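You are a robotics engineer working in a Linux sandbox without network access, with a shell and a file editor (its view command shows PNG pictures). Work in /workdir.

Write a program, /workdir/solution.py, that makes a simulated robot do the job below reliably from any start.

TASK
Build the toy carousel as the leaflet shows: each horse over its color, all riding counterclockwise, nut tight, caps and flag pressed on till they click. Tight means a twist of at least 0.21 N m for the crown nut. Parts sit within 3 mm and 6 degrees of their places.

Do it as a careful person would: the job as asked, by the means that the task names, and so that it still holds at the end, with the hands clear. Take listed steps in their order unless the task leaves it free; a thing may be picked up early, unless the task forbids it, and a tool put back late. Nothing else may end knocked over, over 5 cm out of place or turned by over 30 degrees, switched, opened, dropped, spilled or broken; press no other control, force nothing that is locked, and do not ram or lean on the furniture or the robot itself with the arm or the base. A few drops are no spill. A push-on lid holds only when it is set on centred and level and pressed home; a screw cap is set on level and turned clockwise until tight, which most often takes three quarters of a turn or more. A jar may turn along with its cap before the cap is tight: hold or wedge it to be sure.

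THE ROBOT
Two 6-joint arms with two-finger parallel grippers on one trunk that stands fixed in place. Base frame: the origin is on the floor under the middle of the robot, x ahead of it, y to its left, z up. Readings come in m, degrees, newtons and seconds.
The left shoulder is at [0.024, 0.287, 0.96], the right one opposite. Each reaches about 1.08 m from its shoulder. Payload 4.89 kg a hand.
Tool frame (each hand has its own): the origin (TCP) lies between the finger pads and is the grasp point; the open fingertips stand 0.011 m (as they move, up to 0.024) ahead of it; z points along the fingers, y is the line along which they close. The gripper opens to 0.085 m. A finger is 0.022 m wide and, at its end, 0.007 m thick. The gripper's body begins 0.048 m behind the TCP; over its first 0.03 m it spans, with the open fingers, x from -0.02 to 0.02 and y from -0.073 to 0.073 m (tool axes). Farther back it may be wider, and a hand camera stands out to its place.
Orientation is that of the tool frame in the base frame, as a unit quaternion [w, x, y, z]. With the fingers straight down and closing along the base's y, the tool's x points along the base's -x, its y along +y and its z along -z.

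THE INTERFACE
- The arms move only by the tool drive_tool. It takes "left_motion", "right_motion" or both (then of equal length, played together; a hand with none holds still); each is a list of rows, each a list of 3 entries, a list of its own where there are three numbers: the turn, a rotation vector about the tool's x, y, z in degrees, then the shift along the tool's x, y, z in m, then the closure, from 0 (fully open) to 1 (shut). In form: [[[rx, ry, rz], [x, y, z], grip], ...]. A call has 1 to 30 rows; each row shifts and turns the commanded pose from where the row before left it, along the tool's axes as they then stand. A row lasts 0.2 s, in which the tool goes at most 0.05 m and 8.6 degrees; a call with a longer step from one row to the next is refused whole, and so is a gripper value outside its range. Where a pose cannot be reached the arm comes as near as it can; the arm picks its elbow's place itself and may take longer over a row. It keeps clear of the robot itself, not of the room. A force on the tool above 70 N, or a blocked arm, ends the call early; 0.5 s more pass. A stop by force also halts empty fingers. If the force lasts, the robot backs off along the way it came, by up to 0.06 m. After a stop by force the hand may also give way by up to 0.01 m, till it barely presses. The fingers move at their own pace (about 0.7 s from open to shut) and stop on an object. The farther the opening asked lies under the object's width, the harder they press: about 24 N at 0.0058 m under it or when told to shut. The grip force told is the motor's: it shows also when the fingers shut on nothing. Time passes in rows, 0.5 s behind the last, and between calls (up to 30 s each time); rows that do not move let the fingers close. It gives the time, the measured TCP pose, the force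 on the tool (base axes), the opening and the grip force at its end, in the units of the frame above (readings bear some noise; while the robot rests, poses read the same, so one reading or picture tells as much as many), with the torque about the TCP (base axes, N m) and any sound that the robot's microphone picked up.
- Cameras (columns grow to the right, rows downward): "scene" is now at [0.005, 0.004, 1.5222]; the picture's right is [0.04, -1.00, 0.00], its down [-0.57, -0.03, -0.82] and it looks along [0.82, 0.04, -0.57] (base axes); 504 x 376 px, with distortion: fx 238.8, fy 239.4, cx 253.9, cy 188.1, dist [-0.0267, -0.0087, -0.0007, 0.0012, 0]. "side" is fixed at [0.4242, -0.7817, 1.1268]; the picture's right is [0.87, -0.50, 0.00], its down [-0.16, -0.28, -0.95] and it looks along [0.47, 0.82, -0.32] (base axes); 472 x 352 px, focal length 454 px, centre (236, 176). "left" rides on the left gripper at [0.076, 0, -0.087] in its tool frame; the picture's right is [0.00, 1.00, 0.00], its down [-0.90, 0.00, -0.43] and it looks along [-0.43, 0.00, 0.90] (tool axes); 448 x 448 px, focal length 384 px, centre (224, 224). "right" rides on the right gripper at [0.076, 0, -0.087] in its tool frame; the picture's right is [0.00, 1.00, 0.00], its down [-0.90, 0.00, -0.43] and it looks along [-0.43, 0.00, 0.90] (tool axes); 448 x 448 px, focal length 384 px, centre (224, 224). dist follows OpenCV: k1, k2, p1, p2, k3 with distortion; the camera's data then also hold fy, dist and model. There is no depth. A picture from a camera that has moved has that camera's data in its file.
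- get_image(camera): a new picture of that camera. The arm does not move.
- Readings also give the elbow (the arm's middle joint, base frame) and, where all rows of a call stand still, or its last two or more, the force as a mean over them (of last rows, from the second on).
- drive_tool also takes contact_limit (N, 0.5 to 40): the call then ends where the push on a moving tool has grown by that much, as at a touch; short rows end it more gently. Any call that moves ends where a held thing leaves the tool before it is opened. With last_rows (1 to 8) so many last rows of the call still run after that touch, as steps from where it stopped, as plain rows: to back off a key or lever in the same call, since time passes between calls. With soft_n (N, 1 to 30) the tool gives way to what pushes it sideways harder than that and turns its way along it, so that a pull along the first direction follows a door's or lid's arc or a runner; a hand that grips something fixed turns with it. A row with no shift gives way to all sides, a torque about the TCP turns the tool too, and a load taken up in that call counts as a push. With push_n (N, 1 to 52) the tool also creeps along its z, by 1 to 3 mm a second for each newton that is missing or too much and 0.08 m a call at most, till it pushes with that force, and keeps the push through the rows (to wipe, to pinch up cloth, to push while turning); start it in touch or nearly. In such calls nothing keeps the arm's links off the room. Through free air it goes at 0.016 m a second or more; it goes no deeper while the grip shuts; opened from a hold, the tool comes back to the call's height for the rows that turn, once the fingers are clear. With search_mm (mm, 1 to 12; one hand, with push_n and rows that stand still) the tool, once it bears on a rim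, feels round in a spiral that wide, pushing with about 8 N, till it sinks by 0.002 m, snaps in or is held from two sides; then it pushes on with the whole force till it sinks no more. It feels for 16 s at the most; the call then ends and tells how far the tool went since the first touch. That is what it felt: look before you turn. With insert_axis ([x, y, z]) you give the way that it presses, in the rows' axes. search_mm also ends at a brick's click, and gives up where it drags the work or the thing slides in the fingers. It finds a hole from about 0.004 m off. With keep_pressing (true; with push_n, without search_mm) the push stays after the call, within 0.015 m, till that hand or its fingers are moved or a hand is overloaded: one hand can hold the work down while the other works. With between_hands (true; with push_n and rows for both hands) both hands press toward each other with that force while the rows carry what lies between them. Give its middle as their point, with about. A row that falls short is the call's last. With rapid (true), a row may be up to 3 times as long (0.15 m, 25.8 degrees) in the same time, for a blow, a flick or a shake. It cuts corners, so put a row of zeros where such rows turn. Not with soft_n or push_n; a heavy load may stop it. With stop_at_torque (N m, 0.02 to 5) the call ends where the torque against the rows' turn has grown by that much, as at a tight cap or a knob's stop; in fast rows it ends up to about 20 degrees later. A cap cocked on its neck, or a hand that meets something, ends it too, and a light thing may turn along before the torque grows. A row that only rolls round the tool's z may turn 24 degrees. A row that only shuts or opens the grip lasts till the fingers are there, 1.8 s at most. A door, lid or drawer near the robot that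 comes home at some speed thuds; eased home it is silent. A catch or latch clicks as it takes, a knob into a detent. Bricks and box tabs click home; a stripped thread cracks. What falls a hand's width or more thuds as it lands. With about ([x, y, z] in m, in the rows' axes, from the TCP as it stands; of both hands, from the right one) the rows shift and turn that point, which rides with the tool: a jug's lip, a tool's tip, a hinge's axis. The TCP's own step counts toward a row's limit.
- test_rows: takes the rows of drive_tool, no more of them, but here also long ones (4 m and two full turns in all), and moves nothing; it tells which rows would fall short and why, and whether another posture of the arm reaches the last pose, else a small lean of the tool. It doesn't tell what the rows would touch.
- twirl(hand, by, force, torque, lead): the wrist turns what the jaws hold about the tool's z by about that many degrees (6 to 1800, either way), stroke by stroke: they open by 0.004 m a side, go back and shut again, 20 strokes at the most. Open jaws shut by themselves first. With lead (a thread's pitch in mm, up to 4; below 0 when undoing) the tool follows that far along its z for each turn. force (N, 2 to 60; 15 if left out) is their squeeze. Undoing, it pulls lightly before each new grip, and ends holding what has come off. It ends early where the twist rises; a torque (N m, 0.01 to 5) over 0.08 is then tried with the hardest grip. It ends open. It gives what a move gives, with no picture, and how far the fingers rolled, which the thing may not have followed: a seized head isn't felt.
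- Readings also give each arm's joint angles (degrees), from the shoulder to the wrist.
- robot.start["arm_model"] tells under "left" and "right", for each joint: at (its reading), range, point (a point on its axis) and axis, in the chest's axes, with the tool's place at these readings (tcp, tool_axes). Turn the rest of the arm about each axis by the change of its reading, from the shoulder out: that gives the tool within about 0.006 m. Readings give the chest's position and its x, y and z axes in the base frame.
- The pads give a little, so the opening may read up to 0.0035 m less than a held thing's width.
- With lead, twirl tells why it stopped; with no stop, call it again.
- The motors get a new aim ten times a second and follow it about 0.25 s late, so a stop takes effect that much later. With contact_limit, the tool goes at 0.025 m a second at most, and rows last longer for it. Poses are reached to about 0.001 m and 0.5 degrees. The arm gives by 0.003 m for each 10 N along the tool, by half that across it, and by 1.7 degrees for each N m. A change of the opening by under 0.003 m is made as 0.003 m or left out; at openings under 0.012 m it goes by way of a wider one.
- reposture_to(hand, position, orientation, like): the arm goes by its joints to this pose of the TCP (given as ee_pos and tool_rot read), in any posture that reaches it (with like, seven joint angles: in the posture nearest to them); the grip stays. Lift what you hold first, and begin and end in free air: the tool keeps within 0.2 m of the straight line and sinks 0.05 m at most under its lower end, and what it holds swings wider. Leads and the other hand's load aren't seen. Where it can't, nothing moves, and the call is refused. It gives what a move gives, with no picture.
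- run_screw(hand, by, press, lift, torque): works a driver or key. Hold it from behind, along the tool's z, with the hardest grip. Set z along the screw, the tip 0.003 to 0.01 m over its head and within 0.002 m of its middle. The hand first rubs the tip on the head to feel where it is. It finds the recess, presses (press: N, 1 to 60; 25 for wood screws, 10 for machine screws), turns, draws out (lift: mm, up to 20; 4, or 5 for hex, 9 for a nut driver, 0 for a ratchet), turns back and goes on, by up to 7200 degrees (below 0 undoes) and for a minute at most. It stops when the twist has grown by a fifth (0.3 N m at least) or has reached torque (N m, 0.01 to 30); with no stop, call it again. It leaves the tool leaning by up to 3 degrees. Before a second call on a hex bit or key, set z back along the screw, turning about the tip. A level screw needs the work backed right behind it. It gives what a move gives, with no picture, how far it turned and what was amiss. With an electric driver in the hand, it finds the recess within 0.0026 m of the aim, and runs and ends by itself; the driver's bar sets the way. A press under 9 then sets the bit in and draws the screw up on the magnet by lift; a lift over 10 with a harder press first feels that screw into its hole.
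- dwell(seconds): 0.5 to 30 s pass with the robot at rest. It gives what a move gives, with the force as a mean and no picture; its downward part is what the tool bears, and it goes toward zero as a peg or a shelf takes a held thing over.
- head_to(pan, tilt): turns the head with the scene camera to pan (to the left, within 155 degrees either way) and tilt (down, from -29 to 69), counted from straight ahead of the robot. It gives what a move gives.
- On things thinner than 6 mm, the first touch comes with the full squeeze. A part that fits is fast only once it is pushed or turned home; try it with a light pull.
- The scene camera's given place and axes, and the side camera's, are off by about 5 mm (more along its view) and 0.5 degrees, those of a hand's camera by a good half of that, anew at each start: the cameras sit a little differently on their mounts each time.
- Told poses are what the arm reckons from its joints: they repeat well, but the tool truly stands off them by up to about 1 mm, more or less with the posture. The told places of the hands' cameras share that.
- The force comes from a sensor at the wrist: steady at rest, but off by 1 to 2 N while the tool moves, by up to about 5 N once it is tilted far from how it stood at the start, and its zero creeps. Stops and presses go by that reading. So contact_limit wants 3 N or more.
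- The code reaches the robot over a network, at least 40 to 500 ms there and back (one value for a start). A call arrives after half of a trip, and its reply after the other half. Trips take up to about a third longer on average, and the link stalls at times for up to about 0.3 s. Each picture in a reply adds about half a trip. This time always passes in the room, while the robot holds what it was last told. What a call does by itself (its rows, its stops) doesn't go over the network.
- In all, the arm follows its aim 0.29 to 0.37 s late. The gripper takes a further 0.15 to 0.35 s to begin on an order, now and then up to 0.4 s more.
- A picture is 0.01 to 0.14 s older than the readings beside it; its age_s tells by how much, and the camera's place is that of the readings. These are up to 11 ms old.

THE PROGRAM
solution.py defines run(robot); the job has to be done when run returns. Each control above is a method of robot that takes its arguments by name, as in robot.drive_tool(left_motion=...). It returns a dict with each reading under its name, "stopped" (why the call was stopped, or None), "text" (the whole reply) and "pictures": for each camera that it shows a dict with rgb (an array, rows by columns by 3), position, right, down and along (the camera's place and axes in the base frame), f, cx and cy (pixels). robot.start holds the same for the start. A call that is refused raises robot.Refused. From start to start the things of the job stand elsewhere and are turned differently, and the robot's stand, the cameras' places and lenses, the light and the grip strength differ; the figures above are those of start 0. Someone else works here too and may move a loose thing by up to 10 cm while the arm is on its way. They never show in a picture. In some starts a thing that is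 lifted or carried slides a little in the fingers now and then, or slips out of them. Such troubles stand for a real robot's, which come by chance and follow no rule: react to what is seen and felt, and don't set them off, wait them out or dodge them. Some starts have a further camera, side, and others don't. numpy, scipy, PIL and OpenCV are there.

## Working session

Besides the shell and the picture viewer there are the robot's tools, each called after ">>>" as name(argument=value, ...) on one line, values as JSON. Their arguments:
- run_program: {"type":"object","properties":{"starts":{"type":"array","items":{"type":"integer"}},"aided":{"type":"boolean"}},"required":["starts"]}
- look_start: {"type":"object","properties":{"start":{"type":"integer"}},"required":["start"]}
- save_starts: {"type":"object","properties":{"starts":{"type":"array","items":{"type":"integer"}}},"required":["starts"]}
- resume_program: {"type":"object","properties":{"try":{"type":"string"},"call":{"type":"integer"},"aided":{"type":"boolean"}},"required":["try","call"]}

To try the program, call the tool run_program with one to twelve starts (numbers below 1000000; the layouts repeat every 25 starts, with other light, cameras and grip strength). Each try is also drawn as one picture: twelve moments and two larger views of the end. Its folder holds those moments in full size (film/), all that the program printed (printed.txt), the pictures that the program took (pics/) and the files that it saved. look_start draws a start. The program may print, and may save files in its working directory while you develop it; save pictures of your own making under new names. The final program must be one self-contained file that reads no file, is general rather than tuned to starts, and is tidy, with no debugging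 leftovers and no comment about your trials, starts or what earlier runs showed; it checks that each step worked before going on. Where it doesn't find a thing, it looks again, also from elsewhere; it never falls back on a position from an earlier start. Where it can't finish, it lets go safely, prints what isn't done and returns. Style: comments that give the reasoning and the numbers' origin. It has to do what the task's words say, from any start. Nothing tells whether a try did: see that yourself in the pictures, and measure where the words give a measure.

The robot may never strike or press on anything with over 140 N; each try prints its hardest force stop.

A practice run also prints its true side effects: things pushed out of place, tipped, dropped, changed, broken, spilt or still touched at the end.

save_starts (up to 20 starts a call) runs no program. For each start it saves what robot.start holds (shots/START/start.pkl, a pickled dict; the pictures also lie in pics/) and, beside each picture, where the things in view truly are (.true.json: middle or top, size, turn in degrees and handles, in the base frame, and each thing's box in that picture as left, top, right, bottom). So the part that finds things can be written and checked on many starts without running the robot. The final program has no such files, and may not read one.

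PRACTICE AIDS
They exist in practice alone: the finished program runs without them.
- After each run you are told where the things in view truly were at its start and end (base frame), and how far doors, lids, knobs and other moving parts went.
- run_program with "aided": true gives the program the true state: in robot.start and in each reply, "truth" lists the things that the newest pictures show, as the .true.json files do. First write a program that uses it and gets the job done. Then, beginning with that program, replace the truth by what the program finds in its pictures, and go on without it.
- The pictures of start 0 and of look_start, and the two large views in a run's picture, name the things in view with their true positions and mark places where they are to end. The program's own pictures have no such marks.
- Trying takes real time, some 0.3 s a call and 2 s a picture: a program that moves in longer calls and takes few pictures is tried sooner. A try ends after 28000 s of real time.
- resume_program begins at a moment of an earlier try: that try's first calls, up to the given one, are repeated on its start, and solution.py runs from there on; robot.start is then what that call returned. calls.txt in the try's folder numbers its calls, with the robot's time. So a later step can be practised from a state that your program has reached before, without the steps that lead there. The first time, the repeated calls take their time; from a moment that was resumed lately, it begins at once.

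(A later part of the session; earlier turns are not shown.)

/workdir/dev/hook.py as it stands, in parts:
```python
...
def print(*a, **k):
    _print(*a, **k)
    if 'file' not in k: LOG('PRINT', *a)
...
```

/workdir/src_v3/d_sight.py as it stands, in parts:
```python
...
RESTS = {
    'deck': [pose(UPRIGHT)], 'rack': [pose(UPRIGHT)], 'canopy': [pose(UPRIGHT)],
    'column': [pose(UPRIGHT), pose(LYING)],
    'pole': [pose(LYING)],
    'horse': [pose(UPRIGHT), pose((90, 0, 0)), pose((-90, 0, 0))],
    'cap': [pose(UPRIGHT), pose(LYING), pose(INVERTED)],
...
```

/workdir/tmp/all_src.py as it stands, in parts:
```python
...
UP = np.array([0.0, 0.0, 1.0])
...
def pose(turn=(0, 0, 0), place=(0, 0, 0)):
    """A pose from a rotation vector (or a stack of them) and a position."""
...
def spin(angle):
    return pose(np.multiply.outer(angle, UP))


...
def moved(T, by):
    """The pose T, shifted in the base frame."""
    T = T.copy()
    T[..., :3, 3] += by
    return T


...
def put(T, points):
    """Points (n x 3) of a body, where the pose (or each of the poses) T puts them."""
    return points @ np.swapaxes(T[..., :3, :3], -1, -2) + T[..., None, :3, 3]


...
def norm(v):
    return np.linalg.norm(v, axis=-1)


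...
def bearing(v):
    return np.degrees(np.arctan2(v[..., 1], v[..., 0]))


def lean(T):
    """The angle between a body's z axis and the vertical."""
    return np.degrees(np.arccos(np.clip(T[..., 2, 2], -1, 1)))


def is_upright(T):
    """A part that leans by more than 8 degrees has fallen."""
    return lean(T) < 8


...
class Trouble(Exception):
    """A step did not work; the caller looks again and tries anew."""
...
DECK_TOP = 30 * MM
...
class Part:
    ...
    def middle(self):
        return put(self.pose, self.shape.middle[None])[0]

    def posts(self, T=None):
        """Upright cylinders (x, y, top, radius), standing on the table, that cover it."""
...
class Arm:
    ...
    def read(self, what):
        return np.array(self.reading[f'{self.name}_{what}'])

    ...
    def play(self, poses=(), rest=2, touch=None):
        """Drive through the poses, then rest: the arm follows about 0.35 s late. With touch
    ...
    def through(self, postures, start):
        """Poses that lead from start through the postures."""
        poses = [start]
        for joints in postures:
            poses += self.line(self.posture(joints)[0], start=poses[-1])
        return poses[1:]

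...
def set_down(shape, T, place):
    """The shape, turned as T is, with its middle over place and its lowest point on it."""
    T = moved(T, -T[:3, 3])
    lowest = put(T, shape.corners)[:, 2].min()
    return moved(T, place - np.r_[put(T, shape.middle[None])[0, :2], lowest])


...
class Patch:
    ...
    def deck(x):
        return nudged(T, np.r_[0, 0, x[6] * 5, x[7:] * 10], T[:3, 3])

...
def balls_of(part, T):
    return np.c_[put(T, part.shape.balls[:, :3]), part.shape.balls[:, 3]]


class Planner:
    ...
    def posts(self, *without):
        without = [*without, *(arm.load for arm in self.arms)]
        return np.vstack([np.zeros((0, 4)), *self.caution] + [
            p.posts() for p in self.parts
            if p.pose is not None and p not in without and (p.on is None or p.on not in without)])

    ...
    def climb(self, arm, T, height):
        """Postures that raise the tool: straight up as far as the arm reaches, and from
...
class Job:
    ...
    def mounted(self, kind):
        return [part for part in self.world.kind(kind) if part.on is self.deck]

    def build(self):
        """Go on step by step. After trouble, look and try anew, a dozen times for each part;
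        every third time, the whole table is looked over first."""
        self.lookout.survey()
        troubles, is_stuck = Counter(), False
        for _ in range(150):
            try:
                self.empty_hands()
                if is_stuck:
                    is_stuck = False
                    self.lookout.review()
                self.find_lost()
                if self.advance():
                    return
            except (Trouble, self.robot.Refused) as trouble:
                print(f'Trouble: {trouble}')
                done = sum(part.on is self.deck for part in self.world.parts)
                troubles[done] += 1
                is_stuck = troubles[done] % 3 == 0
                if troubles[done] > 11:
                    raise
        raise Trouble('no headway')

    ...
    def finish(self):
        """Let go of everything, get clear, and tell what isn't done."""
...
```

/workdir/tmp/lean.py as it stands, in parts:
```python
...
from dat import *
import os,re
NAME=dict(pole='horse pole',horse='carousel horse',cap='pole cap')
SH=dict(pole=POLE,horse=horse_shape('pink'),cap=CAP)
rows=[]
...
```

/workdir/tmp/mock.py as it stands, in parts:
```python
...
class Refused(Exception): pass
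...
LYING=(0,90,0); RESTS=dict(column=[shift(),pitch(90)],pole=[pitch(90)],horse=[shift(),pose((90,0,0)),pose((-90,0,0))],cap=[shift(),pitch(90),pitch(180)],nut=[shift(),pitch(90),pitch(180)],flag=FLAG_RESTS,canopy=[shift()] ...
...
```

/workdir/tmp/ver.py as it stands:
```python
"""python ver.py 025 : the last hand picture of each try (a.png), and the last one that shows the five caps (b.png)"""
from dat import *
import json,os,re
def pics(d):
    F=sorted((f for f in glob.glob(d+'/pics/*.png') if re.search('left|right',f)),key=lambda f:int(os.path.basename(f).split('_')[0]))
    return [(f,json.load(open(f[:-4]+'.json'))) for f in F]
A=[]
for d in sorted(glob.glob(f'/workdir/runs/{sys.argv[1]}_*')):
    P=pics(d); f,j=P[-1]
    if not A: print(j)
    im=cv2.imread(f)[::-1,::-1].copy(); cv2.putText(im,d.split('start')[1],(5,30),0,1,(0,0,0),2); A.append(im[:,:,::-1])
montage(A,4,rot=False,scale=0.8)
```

```bash
cd /workdir; grep -n dwell runs/052_start177/calls.txt; ls runs/052_start177/pics | grep png | tr '\n' ' ' | sed 's/_right.png/r/g; s/_left.png/l/g'; python tmp/ver.py 052
```

```text
115:115 261.8 s dwell
164:164 402.3 s dwell
444:444 1315.4 s dwell
463:463 1354.1 s dwell
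000l 000r 000_scene.png 000_side.png 003r 006r 008r 011r 013r 016r 018r 021r 023r 027l 030l 032l 035l 037l 040l 042l 045l 047l 050l 052l 056l 063l 077l 082r 089r 096r 101l 107l 116l 121r 126r 133r 138r 150l 154r 157r 159r 164r 169r 176r 181r 186r 195r 206r 208r 210r 212r 215r 217r 219r 221r 226r 231r 239l 241l 243l 245l 249l 254l 262l 266l 271l 273l 282l 286r 292r 294r 302r 306r 312r 314r 322r 327r 333r 335r 343r 348r 350r 352r 354r 357r 359r 361r 363r 368l 370l 372l 374l 377r 379r 381r 383r 385r 387r 389r 392r 394r 396r 398r 400r 403r 405r 407r 409r 413l 415l 417l 419l 422r 424r 426r 428r 430r 432r 434r 436r 440r 445r 453r 455r 457r 459r 463r 468r 476r 481r 490r 494r 504r 506r 508r 510r 513r 522r 525r 527r 529r 532l 534l 536l 538l 541r 543r 545r 547r 550l 552l 554l 556l 560r 562r 564r 566r 568r 570r 572r 574r 577l 579l 581l 583l 586r 588r 590r 592r 594r 597r 599r 601r 604l 606l 608l 610l 613r 615r 617r 619r 621r 623r 625r 627r 630l 633l 635l 637l 640r 642r 644r 646r 649l 651l 653l 655l 658r 660r 662r 664r 666r 668r 670r 672r 676l 678l 680l 682l 685r 687r 689r 691r 693r 695r 697r 699r 702l 704l 706l 708l 711r 713r 716r 718r 720r 722r 724r 726r 729l 731l 733l 735l 738r 740r 742r 744r 747l 749l 751l 753l 757r 759r 761r 763r 765r 767r 769r 771r 774l 776l 778l 780l 783r 785r 787r 789r 791r 793r 795r 797r 800l 802l 805l 807l 810r 812r 814r 816r 818r 820r 822r 824r 827l 829l 831l 833l 836r 838r 840r 842r {'position': [0.8105, -0.039, 1.0829], 'right': [-0.9399, 0.3416, -0.0009], 'down': [0.2582, 0.712, 0.653], 'along': [0.2237, 0.6135, -0.7574], 'f': 384.2, 'cx': 224.0, 'cy': 224.0, 'age_s': 0.04}
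```

View /workdir/tmp/a.png

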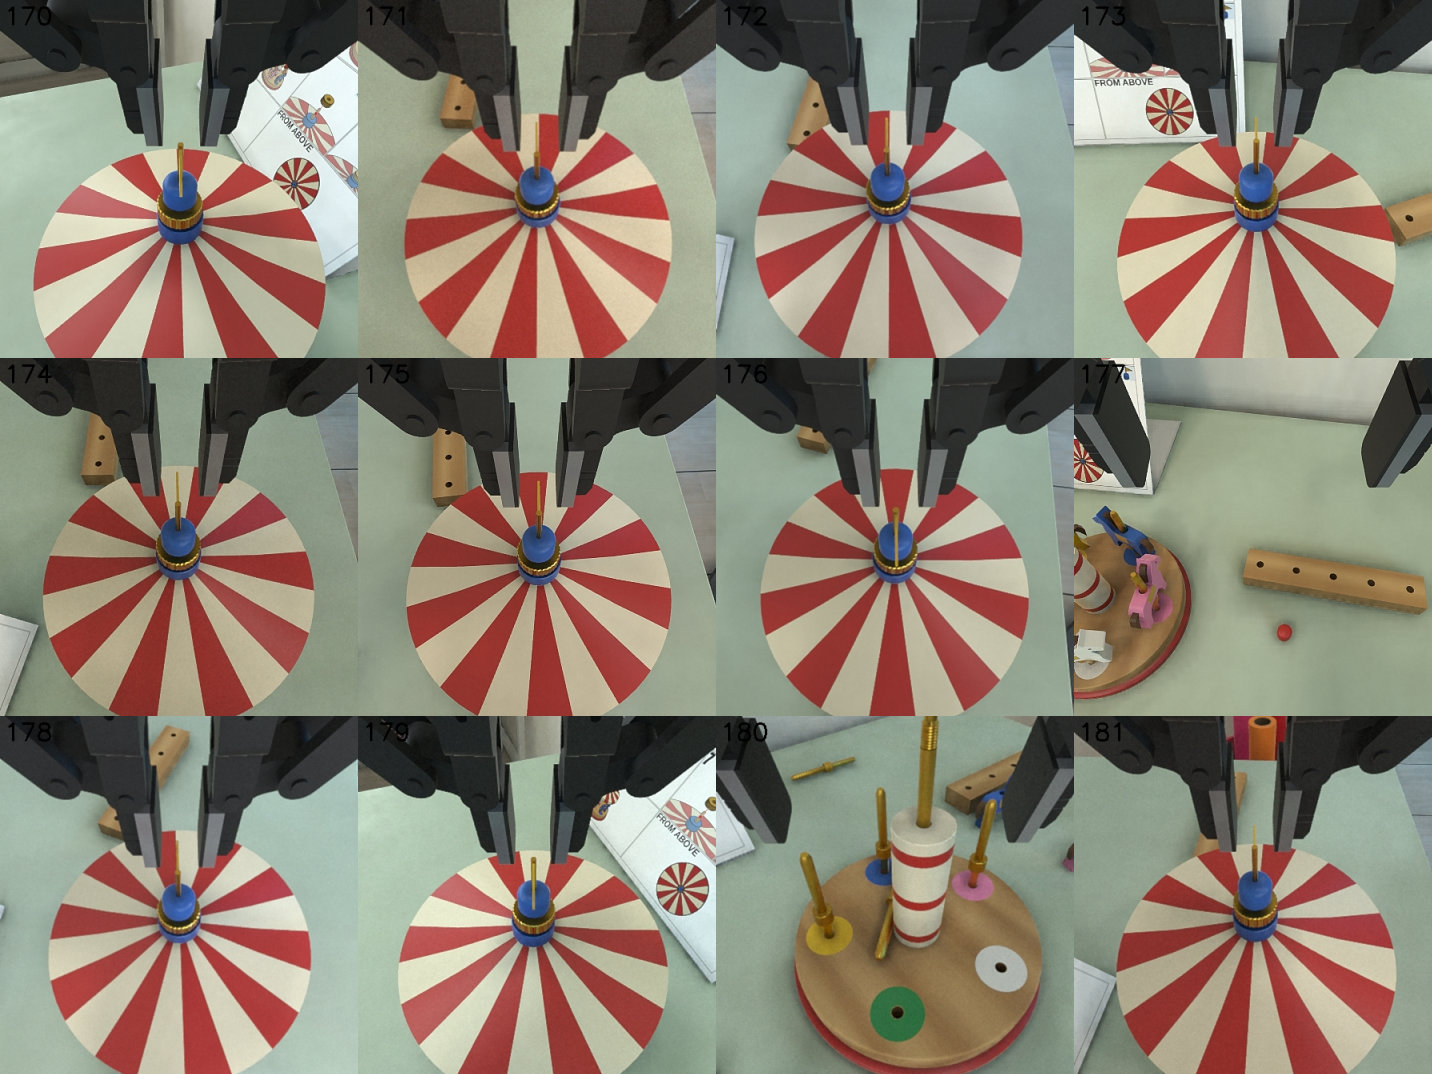

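```bash
cd /workdir; cat > tmp/pick.py <<'E'
import cv2, glob, sys, numpy as np
run, w = sys.argv[1], int(sys.argv[2]); ims = []
for n in sys.argv[3:]:
    f = glob.glob(f'/workdir/runs/{run}/pics/{int(n):03d}_*t.png')[0]
    im = cv2.imread(f)[::-1, ::-1].copy(); cv2.putText(im, f.split('/')[-1][:5], (3, 18), 0, 0.6, (0, 0, 255), 2); ims.append(im)
while len(ims) % w: ims.append(ims[0] * 0)
im = np.vstack([np.hstack(ims[i:i + w]) for i in range(0, len(ims), w)])
s = min(1, 1600 / im.shape[1]); cv2.imwrite('/workdir/tmp/a.png', cv2.resize(im, None, fx=s, fy=s, interpolation=cv2.INTER_AREA))
E
python tmp/pick.py 052_start177 5 150 157 206 210 217 221 226 231 239 245 249 254 348 352 359 383 428 440 445 453 504 508 513 522
```

```text
(no output)
```

View /workdir/tmp/a.png

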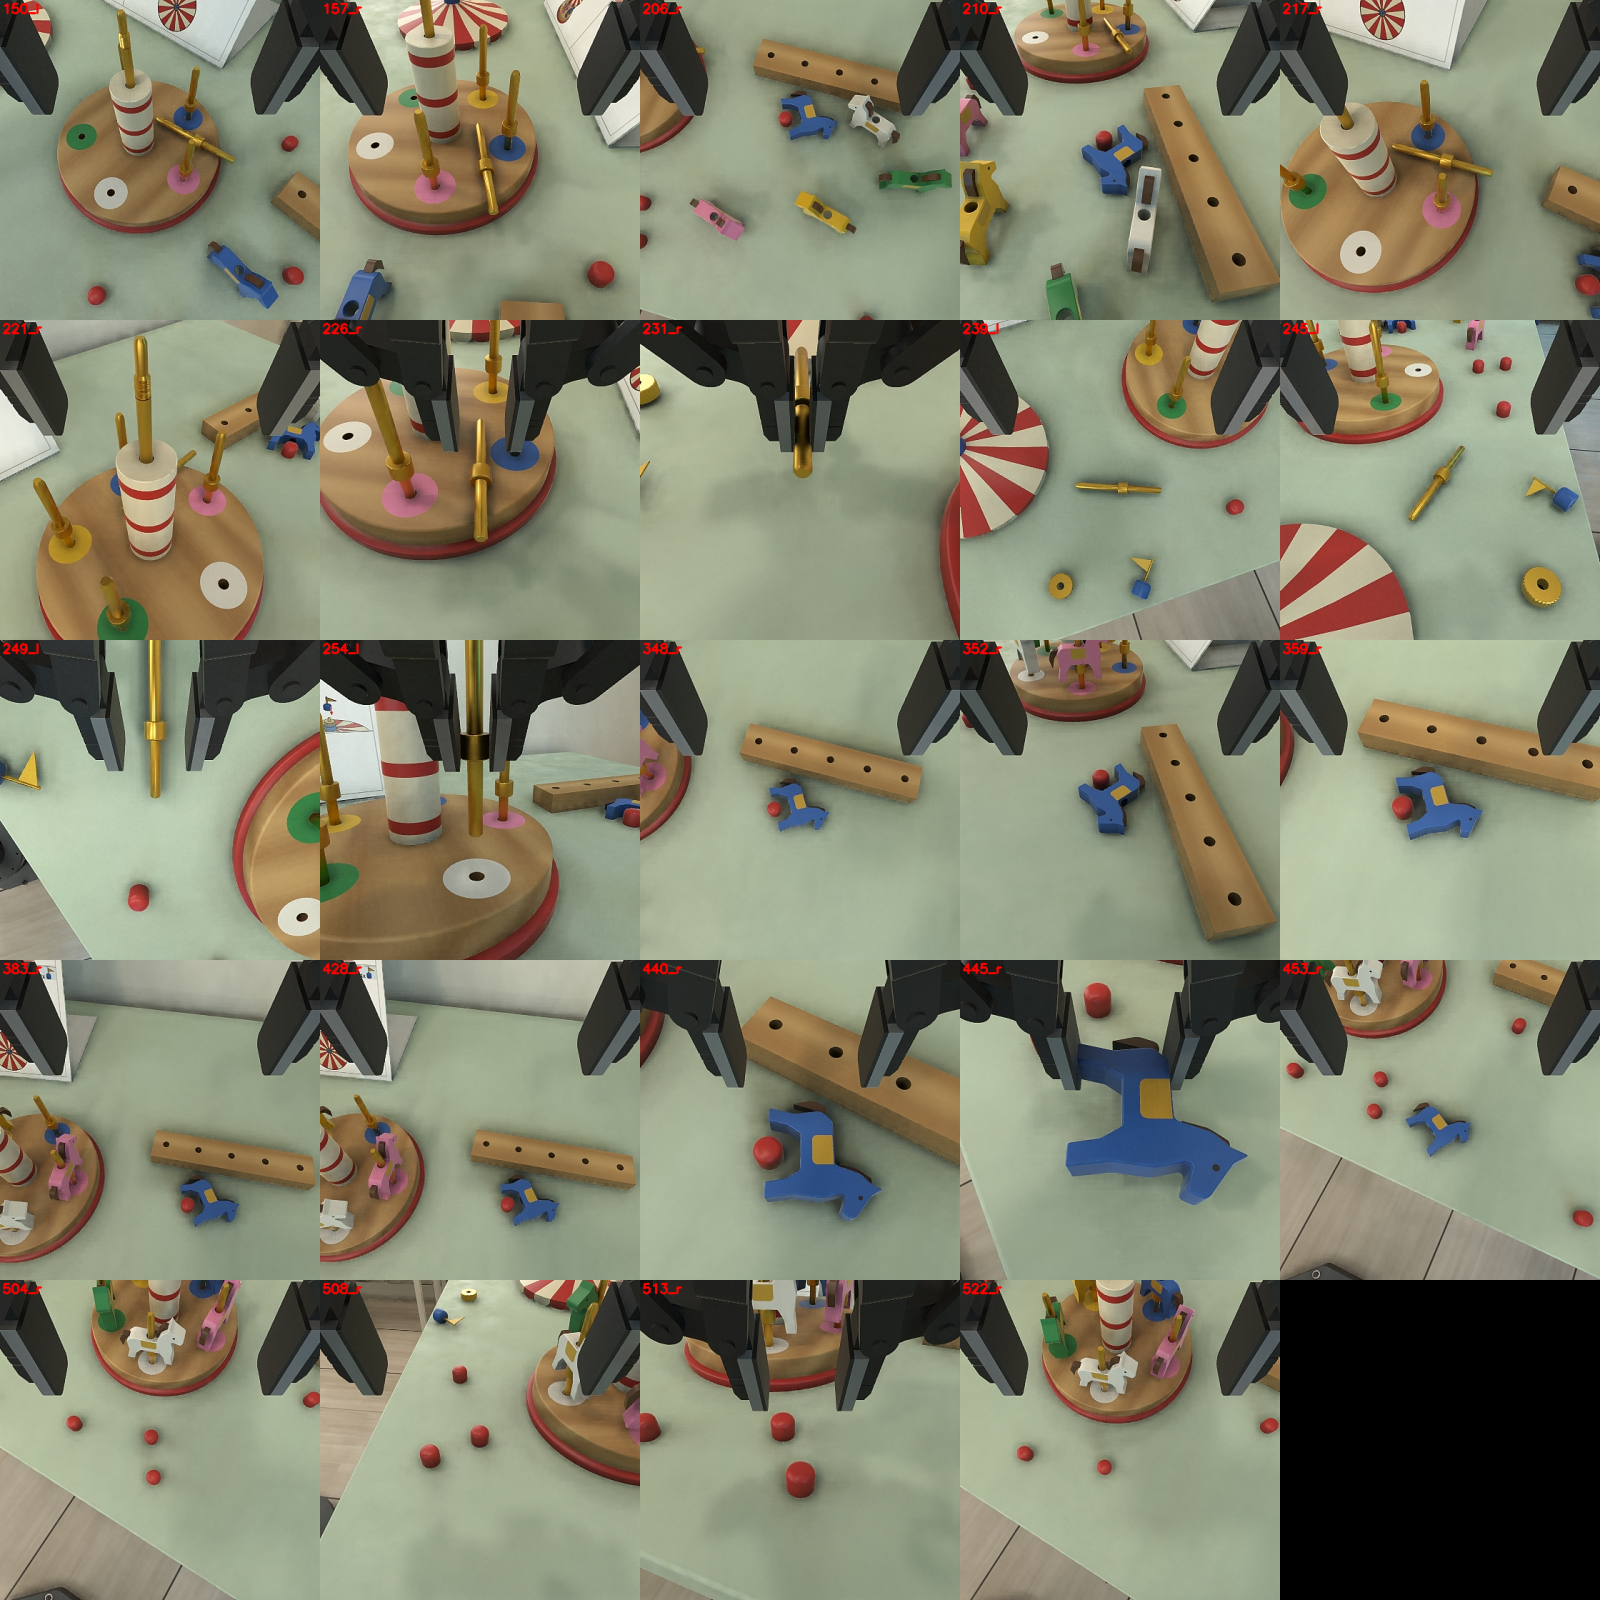

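```bash
cd /workdir; nproc; ls -t tmp/*.py | head -70 | tr '\n' ' '; echo; grep -l "stroke\|make_room" tmp/*.py
```

```text
2
tmp/pick.py tmp/all_src.py tmp/e52.py tmp/e51.py tmp/ptilt.py tmp/e50.py tmp/reach.py tmp/probe.py tmp/pics.py tmp/capz.py tmp/endchk.py tmp/e.py tmp/lean2.py tmp/lean.py tmp/chk3.py tmp/e4.py tmp/t.py tmp/t3.py tmp/e3.py tmp/t2.py tmp/st2.py tmp/st.py tmp/t96c.py tmp/e2.py tmp/old_src.py tmp/t96b.py tmp/t96.py tmp/e1.py tmp/fw.py tmp/ver2.py tmp/ver.py tmp/lint.py tmp/ins.py tmp/w4.py tmp/w3.py tmp/w2.py tmp/e31.py tmp/e30.py tmp/w1.py tmp/chk.py tmp/e14.py tmp/v9.py tmp/e13.py tmp/v7.py tmp/e12.py tmp/e11.py tmp/e10.py tmp/v8.py tmp/e9.py tmp/e8.py tmp/e7.py tmp/v6.py tmp/v2.py tmp/e6.py tmp/v5.py tmp/e5.py tmp/v4.py tmp/show.py tmp/v3.py tmp/mock.py tmp/v1.py tmp/q3.py tmp/ed.py tmp/q2.py tmp/tr3.py tmp/fl4.py tmp/tr2.py tmp/fl3.py tmp/fl2.py tmp/fl.py 
tmp/all_src.py
tmp/e11.py
tmp/e13.py
tmp/e7.py
tmp/e8.py
tmp/old_src.py
tmp/v7.py
tmp/v9.py
```

```bash
cd /workdir; cat tmp/v9.py; cat tmp/st2.py; head -c 1500 tmp/all_src.py | tail -c 300; ls tmp/*.py | wc -l; cat tmp/mock.py | head -60; ls shots | head -40
```

```text
import mock,sys
from mock import *
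def wrapf(c,n):
    f=getattr(c,n)
    def g(s,p,*a,**k):
        t=time.process_time(); m=f(s,p,*a,**k); q=p[0] if isinstance(p,list) else p
        print(n,q.name,q.pose[:3,3],lean(q.pose).round(),bearing(q.pose[:2,2]).round(),'deck',getattr(s,'deck').pose[:3,3],m and getattr(m,'to',np.eye(4))[:3,3],'%.0fs'%(time.process_time()-t),file=sys.stderr); return m
    setattr(c,n,g)
for n in ('aside','stroke','make_room','relay'): wrapf(Planner,n)
trial(int(sys.argv[1]),'moved',0,True)
from dat import *
import re,os
for d in sorted(glob.glob('/workdir/runs/01[0-9]*/dev.txt')+glob.glob('/workdir/runs/02[47]*/dev.txt')):
    t=open(d).read(); run=d.split('/')[-2]
    if '*flag' not in t or not os.path.exists(d.replace('dev.txt','states.pkl')): continue
    S=states(run); out=[]; w=None
    for l in t.split('\n'):
        m=re.search(r'picked w(\S+)',l)
        if m: w=m.group(1)
        m=re.search(r'look#(\d+) (\w).*\*flag s(\S+)',l)
        if m and int(m.group(1)) in S:
            s=S[int(m.group(1))]; g=s['grasp']; y=inv(g)[:3,1]
            out.append('%s w%s/%.1f a%.0f s%s'%(m.group(2),w,s['width']*1000,(bearing(y[:2])-90+90)%180-90,m.group(3)))
    print(run[:3],run[9:],' | '.join(out))
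p.asarray(turn, float), np.asarray(place, float))
    T = np.zeros(turn.shape[:-1] + (4, 4))
    R = Rotation.from_rotvec(np.radians(turn).reshape(-1, 3)).as_matrix()
    T[..., :3, :3] = R.reshape(turn.shape + (3,))
    T[..., :3, 3] = place
    T[..., 3, 3] = 1
    return T


def shift(x=0.0, y=0.99
"""planning-only mock: python mock.py mode first last   (mode: plain | moved | drop:<kind>)"""
import sys,io,contextlib
from dat import *
class Refused(Exception): pass
class Fake:
    Refused=Refused
    def __init__(s,n):
        s.start=lay.robot(n).start; s.r={k:v for k,v in s.start.items() if k!='pictures'}; s.r.update(text='',stopped=None); s.T={h:Arm(s,h).aim for h in('left','right')}; s.block=0; s.t=0
    def drive_tool(s,**k):
        for h in s.T:
            for t,p,g in k.get(h+'_motion',[]):
                assert norm(np.array(t))<8.6 and norm(np.array(p))<0.05,(t,p)
                s.T[h]=s.T[h]@pose(t,p); s.t+=0.2; s.r[h+'_gripper_width']=max(s.block,0.085*(1-g))
            s.r[h+'_ee_pos']=s.T[h][:3,3]; s.r[h+'_tool_rot']=np.roll(Rotation.from_matrix(s.T[h][:3,:3]).as_quat(),1)
        s.t+=0.9; return dict(s.r)
    def dwell(s,seconds): return s.r
    def twirl(s,**k): return dict(s.r,stopped='torque asked for')
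LYING=(0,90,0); RESTS=dict(column=[shift(),pitch(90)],pole=[pitch(90)],horse=[shift(),pose((90,0,0)),pose((-90,0,0))],cap=[shift(),pitch(90),pitch(180)],nut=[shift(),pitch(90),pitch(180)],flag=FLAG_RESTS,canopy=[shift()])
def free(w,p,T,gap=0.012):
    P=w.posts(p); q=p.posts(T)
    return (norm(q[:,None,:2]-P[:,:2])-q[:,None,3]-P[:,3]).min()>gap and 0.57<T[0,3]<1.05 and abs(T[1,3])<0.5
def trial(n,mode,seed=0,verbose=False):
    rng=np.random.default_rng(n*100+seed); r=Fake(n); j=Job(r); w=j.world; lo=j.lookout; log=[]
    src=lay.layout(globals(),n); w.bare[(w.cells[...,0]>0.56)&(w.cells[...,0]<1.05)&(abs(w.cells[...,1])<0.55)]=True
    hs=[p for p in src if p.kind=='horse']; rng.shuffle(hs)
    for p in w.parts:
        c=[q for q in (hs if p.kind=='horse' else src) if q.kind==p.kind]
        if c: p.pose=c[0].pose; p.lost=False; (hs if p.kind=='horse' else src).remove(c[0])
    for p,hole in zip(w.kind('pole'),RACK_HOLES): p.pose,p.on,p.lost=w.rack.pose@hole,w.rack,False
    def scatter(p,rests,around=None,reach=0.12):
        for _ in range(2000):
            xy=rng.uniform((0.58,-0.4),(1.0,0.4)) if around is None else around+rng.uniform(-reach,reach,2)
            T=set_down(p.shape,spin(rng.uniform(0,360))@rests[rng.integers(len(rests))],np.r_[xy,w.table])
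            if free(w,p,T,0.025 if around is None else 0.002) and (around is not None or p.kind not in('flag','nut') or xy[0]<0.83 and xy[1]>-0.02): p.pose=T; p.lost=False; return
    for p in w.parts:
        if p.pose is None: scatter(p,RESTS[p.kind][:5 if p.kind=='flag' else 1])
    if mode=='moved':
        for _ in range(500):
            a=rng.uniform(0,6.3); T=moved(w.deck.pose,np.r_[np.cos(a),np.sin(a),0]*rng.uniform(0.06,0.1))
            if free(w,w.deck,T,0.005) and T[0,3]<0.9: w.deck.pose=T; break
    lo.survey=lambda:None; lo.inspect=lambda p:None
    def look(arm,*c):
        if arm.load: w.relocate(arm.load,arm.aim@arm.grasp)
        return types.SimpleNamespace(tool=arm.aim,fits={})
    lo.look=look; lo.rod_top=lambda v:put(w.deck.pose,ROD_END.height*UP[None])[0]
    def find(p):
        if p.kind=='pole': p.pose=set_down(p.shape,pose(LYING),np.r_[p.pose[:2,3],w.table])
        p.lost=p.fallen=False
    lo.find=find
    def lower(arm,seat,entry,tool): arm.play(arm.line(seat@inv(arm.grasp))); return True
    j.lower=lower
    def push(arm,p,most,travel):
        if most>30 or mode=='press' and 0: r.r['text']='heard snap'; arm.note(r.r); r.r['text']=''; p.fast=True
    j.push=push
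    on=Arm.nudge
    for a in w.arms: a.nudge=(lambda a:lambda by,step=ROW_SHIFT,touch=None:on(a,by,step) or bool(touch))(a)
    orf=j.reach_for
    def reach_for(m):
        r.block=0; orf(m); r.block=m.width
        log.append('%s%s:%s%.0f'%(m.part.kind[:3],'~'*m.is_relay,m.arm.name[0],m.cost))
0
1
10
11
12
13
14
15
16
17
18
19
2
20
21
22
23
24
3
4
5
6
7
8
9
```

```bash
cd /workdir/tmp; sed -n 60,120p mock.py; cat dat.py; cat lay.py
```

```text
        log.append('%s%s:%s%.0f'%(m.part.kind[:3],'~'*m.is_relay,m.arm.name[0],m.cost))
    j.reach_for=reach_for
    ot=j.tighten
    def tighten(nut): ot(nut); nut.fast=True; nut.pose=w.set_on(nut)
    j.tighten=tighten
    oi=j.insert; state=dict(k=rng.integers(len(w.kind(mode[5:]))) if mode.startswith('drop') else -1)
    def insert(arm,to):
        p=arm.load
        if mode=='drop:'+p.kind:
            state['k']-=1
            if state['k']==-1:
                arm.load=None; s=rng.uniform()**2; scatter(p,RESTS[p.kind],(1-s)*arm.origin[0][:2,3]+s*to[:2,3],0.1); p.disc=None
                arm.play(arm.through(w.climb(arm,arm.aim,0.12)[1:],arm.aim))
                log.append('DROP(%.2f,%.2f,l%.0f,h%.0f)'%(*p.pose[:2,3],lean(p.pose),bearing(p.pose[:2,2 if 45<lean(p.pose)<135 else 0]))); raise Trouble('dropped')
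        oi(arm,to)
    j.insert=insert
    d0=w.deck.pose[:2,3].copy(); out=io.StringIO(); t=time.process_time(); ok=True
    with contextlib.redirect_stdout(out):
        try: j.build()
        except Trouble as e: ok=False
        j.finish()
    tr=[l for l in dict.fromkeys(out.getvalue().split('\n')) if l.startswith('Trouble') and 'dropped' not in l]
    odd=[l for l in log if '~' in l or 'DROP' in l or 'dec' in l or int(l.split(':')[1][1:])>9]
    if verbose or not ok or tr or mode!='plain' and 0: print(n,seed,'OK ' if ok else 'FAIL','deck',d0,'->',w.deck.pose[:2,3]-d0,'t%.0f cpu%.0f'%(r.t,time.process_time()-t),' '.join(odd),tr,flush=True)
    return ok,j
if __name__=='__main__':
    mode=sys.argv[1]; res=[trial(n%25,mode,n//25,len(sys.argv)>4)[0] for n in range(int(sys.argv[2]),int(sys.argv[3]))]; print(mode,sum(res),'of',len(res))
import pickle,sys,types,glob,time
sys.path.insert(0,'/workdir/tmp'); import lay
import numpy as np,cv2
SRC=sorted(glob.glob('/workdir/src/[a-y]_*.py'))
open('/workdir/tmp/all_src.py','w').write(''.join(open(f).read() for f in SRC))
exec(compile(open('/workdir/tmp/all_src.py').read(),'/workdir/tmp/all_src.py','exec'))
np.set_printoptions(precision=2,suppress=True,linewidth=170)
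def load(s,run='009'):
    L=pickle.load(open(f'/workdir/runs/{run}_start{s}/log.pkl','rb'))
    eyes={h:Eye() for h in('left','right')}
    for e in L:
        p=e['pic']; p['rgb']=cv2.imdecode(p['png'],1)[:,:,::-1]; e['view']=v=View(p,eyes[e['arm']],e['width']); v.eye.note(e['tool'],v.told)
    for h in eyes:
        eyes[h].learn_table([e for e in L if e['arm']==h][1]['view'].rgb)
    return L,eyes
def montage(ims,cols,out='/workdir/tmp/a.png',scale=1,rot=True):
    ims=[np.clip(i,0,255).astype(np.uint8) for i in ims]; ims=[np.dstack([i]*3) if i.ndim==2 else i for i in ims]
    ims=[cv2.resize(i[::-1,::-1,::-1] if rot else i[:,:,::-1],None,fx=scale,fy=scale,interpolation=cv2.INTER_AREA if scale<1 else cv2.INTER_CUBIC) for i in ims]
    while len(ims)%cols: ims.append(np.zeros_like(ims[0]))
    cv2.imwrite(out,np.vstack([np.hstack(ims[i:i+cols]) for i in range(0,len(ims),cols)]))
RGB=dict(table=(150,190,150),white=(255,255,255),wood=(190,140,80),yellow=(255,230,0),red=(220,0,0),pink=(255,120,200),blue=(0,60,255),green=(0,130,0),dark=(40,40,40))
def labelled(v):
    return v.odds@np.array([RGB[c] for c in PALETTE],float)+(1-v.odds.sum(-1))[...,None]*(0,255,255)
def drawn(v,shape,T,others=(),size=400,pad=14):
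    o=Outline(v,shape,T,list(others),2.5); c=v.project(put(T,shape.corners)); lo,hi=np.maximum(c.min(0),0)-pad,np.minimum(c.max(0),447)+pad; m=(lo+hi)/2; k=size/(hi-lo).max()
    A=np.array([[k,0,size/2-k*m[0]],[0,k,size/2-k*m[1]]]); im=cv2.warpAffine(v.rgb,A,(size,size),flags=cv2.INTER_CUBIC).clip(0,255).astype(np.uint8)
    for p,f,w in zip(o.expected,o.found,o.clear):
        p=(p*k+A[:,2]); f=f*k+A[:,2]; good=w>0.5 and norm(p-f)<1.5*k
        cv2.circle(im,tuple((p*16).astype(int)),20,(0,255,255) if good else (255,0,255),-1,cv2.LINE_AA,4)
    return im
def states(run):
    f=open(glob.glob(f'/workdir/runs/*{run}')[-1]+'/states.pkl','rb'); S={}
    while True:
        try: s=pickle.load(f)
        except Exception: return S
        S[s['n']]=s
def restore(s):
    """-> world, lookout, arm, view as they were before that look"""
    r=lay.robot(0); w=Planner(r); lo=Lookout(r,w); arm=w.arms[s['arm']=='right']; arm.eye.__dict__.update(s['eye']); w.table=s['table']
    for p,d in zip(w.parts,s['parts']):
        p.__dict__.update(d); p.on=None if d['on'] is None else w.parts[d['on']]
    if s['load'] is not None: arm.load=w.parts[s['load']]; arm.grasp=s['grasp']
    p=dict(s['pic']); p['rgb']=cv2.imdecode(p['png'],1)[:,:,::-1]; v=View(p,arm.eye,s['width']); arm.aim=v.tool; lo.snap=lambda arm:v
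    return w,lo,arm,v
import pickle,json,types,numpy as np
def truth_of(s):
    seen={}
    for c in('scene','side','left','right'):
        try: t=json.load(open(f'/workdir/shots/{s}/pics/000_{c}.true.json'))
        except FileNotFoundError: continue
        if isinstance(t,dict): t=t.get('things',t)
        for a in t: seen.setdefault((a['name'],tuple(a['centre'])),a)
    return list(seen.values())
def layout(G,s,T=None):
    T=T or truth_of(s); Part,spin,moved=G['Part'],G['spin'],G['moved']; parts=[]; hc=iter(G['COLOURS'])
    for a in T:
        n=a['name']; P=moved(spin(a['yaw']),np.r_[a['centre'][:2],a['foot_top_z'][0]])
        if 'deck' in n: p=Part('deck',G['DECK'],'wood')
        elif 'column' in n: p=Part('column',G['COLUMN'],'cream')
        elif 'canopy' in n: p=Part('canopy',G['CANOPY'],'stripes')
        elif 'cap' in n: p=Part('cap',G['CAP'],'red')
        elif 'pole' in n: p=Part('pole',G['POLE'],'gold')
        elif 'horse' in n: c=next(hc); p=Part('horse',G['horse_shape'](c),c,c+' horse'); P=P@G['shift'](-0.001)
        else: print('?',n); continue
        p.pose=P; parts.append(p)
    po=np.array([p.pose[:3,3] for p in parts if p.kind=='pole']); r=Part('rack',G['RACK'],'wood'); d=po[np.argmax(po[:,1])]-po[np.argmin(po[:,1])]
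    r.pose=moved(spin(G['bearing'](d)),np.r_[po.mean(0)[:2],0.74]); parts.append(r)
    return parts
def robot(s): return types.SimpleNamespace(start=pickle.load(open(f'/workdir/shots/{s}/start.pkl','rb')))
```

```bash
cd /workdir/tmp; python - <<'E'
s=open('mock.py').read()
s=s.replace("""        if p.kind=='pole': p.pose=set_down(p.shape,pose(LYING),np.r_[p.pose[:2,3],w.table])
        p.lost=p.fallen=False
""","""        T=p.pose
        if p.kind=='pole' and is_upright(T): T=moved(pose(LYING),T[:3,3])
        if not is_upright(T) and p.kind in('pole','cap','column'): T=moved(spin(bearing(T[:2,2]))@pose(LYING),T[:3,3]) if lean(T)<135 else T
        m=put(T,p.shape.middle[None])[0]; r_=norm(m[:2]-w.deck.pose[:2,3]); lev=w.table+(DECK_TOP if r_<0.1 else 0)
        T=moved(T,(lev-put(T,p.shape.corners)[:,2].min())*UP)
        if r_>=0.1:
            for _ in range(200):
                q=p.posts(T)
                if (norm(q[:,:2]-w.deck.pose[:2,3])-q[:,3]).min()>0.107: break
                T=moved(T,np.r_[(m[:2]-w.deck.pose[:2,3])/r_,0]*0.001)
        p.pose=T; p.lost=p.fallen=False; p.on=None
""")
s=s.replace("""if mode.startswith('drop') else -1)""","""if mode[:4] in('drop','deck') else -1)""")
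s=s.replace("""        oi(arm,to)
""","""        if mode=='deck:'+p.kind:
            state['k']-=1
            if state['k']==-1:
                arm.load=None; B=np.vstack([balls_of(q,q.pose) for q in w.parts if q.on is w.deck]); rests=RESTS[p.kind]
                def gap(T):
                    b=balls_of(p,T); return (norm(b[:,None,:3]-B[:,:3])-b[:,3:]-B[:,3]).min()
                while True:
                    xy=rng.uniform(-0.09,0.09,2); T=spin(rng.uniform(0,360))@rests[rng.integers(len(rests))]
                    T=moved(T,w.deck.pose[:3,3]+np.r_[xy,0]-put(T,p.shape.middle[None])[0]); T=moved(T,(w.table+DECK_TOP-put(T,p.shape.corners)[:,2].min())*UP)
                    if norm(xy)<0.09 and 0<gap(T)<(0.003 if seed%2==0 else 1): break
                p.pose=T; p.disc=None; arm.play(arm.through(w.climb(arm,arm.aim,0.12)[1:],arm.aim))
                log.append('DROP(%.0f,%.0f,l%.0f,h%.0f,k%d)'%(*xy*1000,lean(T),bearing(T[:2,2]),len(j.mounted(p.kind)))); raise Trouble('dropped')
        oi(arm,to)
    om=j.mount_next
    class Done(Exception): pass
    def mount_next(kind):
        r_=om(kind)
        if r_ and kind==mode[5:]: raise Done
        return r_
    j.mount_next=mount_next
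    osh=j.shove
    def shove(p):
        r_=osh(p)
        if r_: log.append('SHOVE~')
        return r_
    j.shove=shove
""")
s=s.replace("""        except Trouble as e: ok=False
        j.finish()
""","""        except Trouble as e: ok=False
        except Done: pass
""")
s=s.replace("""            if state['k']==-1:
                arm.load=None; s=""","""            if state['k']==-1:
                arm.load=None; s=""")
s=s.replace("""print(f'Trouble""","""print(f'Trouble""")
s=s.replace("""    d0=w.deck""","""    osf=j.set_free
    def set_free(parts):
        try: osf(parts)
        except Trouble:
            state['stuck']=state.get('stuck',0)+1
            if state['stuck']>=int(os.environ.get('STUCK',1)): raise Stuck
            raise
    j.set_free=set_free
    d0=w.deck""").replace("class Refused(Exception): pass","import os\nclass Refused(Exception): pass\nclass Stuck(Exception): pass").replace("        except Done: pass\n","        except Done: pass\n        except Stuck: ok=False\n")
open('mock2.py','w').write(s)
E
export OMP_NUM_THREADS=1 OPENBLAS_NUM_THREADS=1; (timeout 550 python mock2.py deck:pole 0 25 v > m_a.txt 2>&1 &) ; sleep 1; timeout 550 python mock2.py deck:pole 25 50 v > m_b.txt 2>&1; sleep 5; cat m_a.txt m_b.txt | cut -c1-220
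```

```text
0 0 OK  deck [0.8  0.08] -> [0. 0.] t178 cpu13 DROP(42,38,l90,h-24,k4) pol~:l20 []
1 0 OK  deck [0.79 0.06] -> [0. 0.] t167 cpu12 DROP(29,-55,l90,h-153,k3) pol~:r20 pol:r10 []
2 0 FAIL deck [0.85 0.04] -> [0. 0.] t157 cpu16 DROP(30,-31,l90,h42,k4) hor~:r36 []
3 0 OK  deck [0.81 0.09] -> [0. 0.] t169 cpu19 DROP(60,-9,l90,h11,k0) pol~:l21 []
4 0 OK  deck [ 0.84 -0.03] -> [0. 0.] t163 cpu16 DROP(-28,-60,l90,h49,k0) pol~:r20 pol:r10 []
5 0 OK  deck [ 0.82 -0.01] -> [0. 0.] t170 cpu12 DROP(5,71,l90,h-88,k0) pol~:l20 []
6 0 OK  deck [ 0.83 -0.02] -> [0. 0.] t165 cpu11 DROP(-15,-88,l90,h-132,k3) pol~:r18 pol:r10 []
7 0 OK  deck [0.85 0.01] -> [-0.01  0.01] t201 cpu15 dec:l0 DROP(-24,10,l90,h29,k4) pol~:l21 []
8 0 OK  deck [0.81 0.08] -> [0. 0.] t176 cpu11 DROP(77,11,l90,h33,k2) pol~:l19 pol:l10 []
9 0 OK  deck [0.82 0.06] -> [0. 0.] t174 cpu14 DROP(-39,4,l90,h-153,k1) pol~:l21 pol:l10 []
10 0 OK  deck [0.81 0.02] -> [0. 0.] t167 cpu12 DROP(-40,-7,l90,h159,k0) pol~:r21 pol:r10 []
11 0 FAIL deck [ 0.81 -0.02] -> [0. 0.] t115 cpu8 DROP(64,29,l90,h-143,k2) []
12 0 FAIL deck [ 0.87 -0.1 ] -> [0. 0.] t113 cpu5 DROP(79,20,l90,h-125,k4) []
13 0 FAIL deck [ 0.87 -0.04] -> [-0.02 -0.  ] t136 cpu8 dec:r0 DROP(23,1,l90,h-118,k0) []
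14 0 OK  deck [0.84 0.1 ] -> [0. 0.] t180 cpu12 DROP(20,-64,l90,h-59,k0) pol~:l21 pol:l10 []
15 0 OK  deck [ 0.86 -0.06] -> [0. 0.] t169 cpu13 DROP(60,56,l90,h-178,k3) pol~:r22 pol:r10 []
16 0 OK  deck [0.79 0.06] -> [0. 0.] t169 cpu21 DROP(-62,31,l90,h-40,k1) pol~:l20 []
17 0 OK  deck [ 0.78 -0.07] -> [0. 0.] t187 cpu18 DROP(45,39,l90,h144,k3) SHOVE~ pol~:l21 pol:l10 []
18 0 FAIL deck [0.82 0.08] -> [0. 0.] t131 cpu8 DROP(19,27,l90,h-163,k1) []
19 0 OK  deck [0.82 0.05] -> [0. 0.] t169 cpu15 DROP(1,-71,l90,h-95,k4) pol~:r18 pol:r10 []
20 0 OK  deck [0.85 0.07] -> [0. 0.] t169 cpu12 DROP(57,21,l90,h78,k1) pol~:l21 []
21 0 OK  deck [0.82 0.06] -> [0. 0.] t168 cpu56 DROP(26,-26,l90,h96,k1) pol~:r23 []
22 0 OK  deck [0.84 0.08] -> [0. 0.] t183 cpu13 DROP(-56,-2,l90,h24,k0) pol~:l20 []
23 0 FAIL deck [ 0.86 -0.12] -> [0. 0.] t110 cpu6 DROP(40,19,l90,h53,k3) []
24 0 OK  deck [0.81 0.1 ] -> [0. 0.] t205 cpu21 DROP(-18,-46,l90,h93,k0) SHOVE~ pol~:r18 []
deck:pole 19 of 25
0 1 OK  deck [0.8  0.08] -> [0. 0.] t177 cpu12 DROP(54,-56,l90,h29,k4) pol~:l21 []
1 1 OK  deck [0.79 0.06] -> [0. 0.] t167 cpu13 DROP(-74,-14,l90,h19,k3) pol~:l19 []
2 1 FAIL deck [0.85 0.04] -> [0. 0.] t155 cpu17 DROP(42,-22,l90,h-142,k0) hor~:r36 []
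3 1 OK  deck [0.81 0.09] -> [0. 0.] t181 cpu10 DROP(48,15,l90,h137,k0) pol~:l21 []
4 1 OK  deck [ 0.84 -0.03] -> [0. 0.] t147 cpu4 DROP(-14,54,l90,h60,k2) pol:l12 []
5 1 FAIL deck [ 0.82 -0.01] -> [0. 0.] t144 cpu13 DROP(77,-30,l90,h-153,k4) cap~:r37 []
6 1 OK  deck [ 0.83 -0.02] -> [0. 0.] t165 cpu15 DROP(-36,49,l90,h98,k2) pol~:l21 []
7 1 FAIL deck [0.85 0.01] -> [-0.01  0.01] t139 cpu9 dec:l0 DROP(61,30,l90,h-132,k3) []
8 1 OK  deck [0.81 0.08] -> [0. 0.] t180 cpu15 DROP(-73,22,l90,h114,k4) pol~:l20 []
9 1 OK  deck [0.82 0.06] -> [0. 0.] t169 cpu12 DROP(36,-74,l90,h-139,k4) pol~:r20 pol:r10 []
10 1 OK  deck [0.81 0.02] -> [0. 0.] t165 cpu12 DROP(2,-67,l90,h137,k1) pol~:r20 []
11 1 OK  deck [ 0.81 -0.02] -> [0. 0.] t162 cpu48 DROP(31,-30,l90,h27,k2) pol~:r33 []
12 1 OK  deck [ 0.87 -0.1 ] -> [0. 0.] t161 cpu12 DROP(-29,-65,l90,h24,k2) pol~:r20 []
13 1 OK  deck [ 0.87 -0.04] -> [-0.02 -0.  ] t167 cpu6 dec:r0 DROP(8,75,l90,h81,k4) pol:l12 []
14 1 OK  deck [0.84 0.1 ] -> [0. 0.] t169 cpu37 DROP(40,-32,l90,h-73,k1) pol~:l34 []
15 1 OK  deck [ 0.86 -0.06] -> [0. 0.] t146 cpu10 DROP(66,-39,l90,h-89,k0) pol:r12 []
16 1 OK  deck [0.79 0.06] -> [0. 0.] t173 cpu12 DROP(-23,-45,l90,h27,k3) pol~:l20 []
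17 1 OK  deck [ 0.78 -0.07] -> [0. 0.] t162 cpu13 DROP(-20,60,l90,h19,k0) pol~:r21 pol:r10 []
18 1 OK  deck [0.82 0.08] -> [0. 0.] t208 cpu20 DROP(29,14,l90,h-100,k3) SHOVE~ pol~:l22 pol:l10 []
19 1 FAIL deck [0.82 0.05] -> [0. 0.] t149 cpu13 DROP(46,12,l90,h-58,k4) can~:l36 []
20 1 FAIL deck [0.85 0.07] -> [0. 0.] t117 cpu9 DROP(24,-45,l90,h-174,k2) []
21 1 OK  deck [0.82 0.06] -> [0. 0.] t168 cpu14 DROP(-8,70,l90,h16,k2) pol~:l21 []
22 1 OK  deck [0.84 0.08] -> [0. 0.] t185 cpu57 DROP(-7,46,l90,h13,k2) pol~:l23 []
23 1 OK  deck [ 0.86 -0.12] -> [0. 0.] t165 cpu15 DROP(22,60,l90,h-84,k2) pol~:l22 pol:l10 []
24 1 FAIL deck [0.81 0.1 ] -> [0. 0.] t157 cpu17 DROP(36,-24,l90,h-174,k2) cap~:r36 []
deck:pole 19 of 25
```

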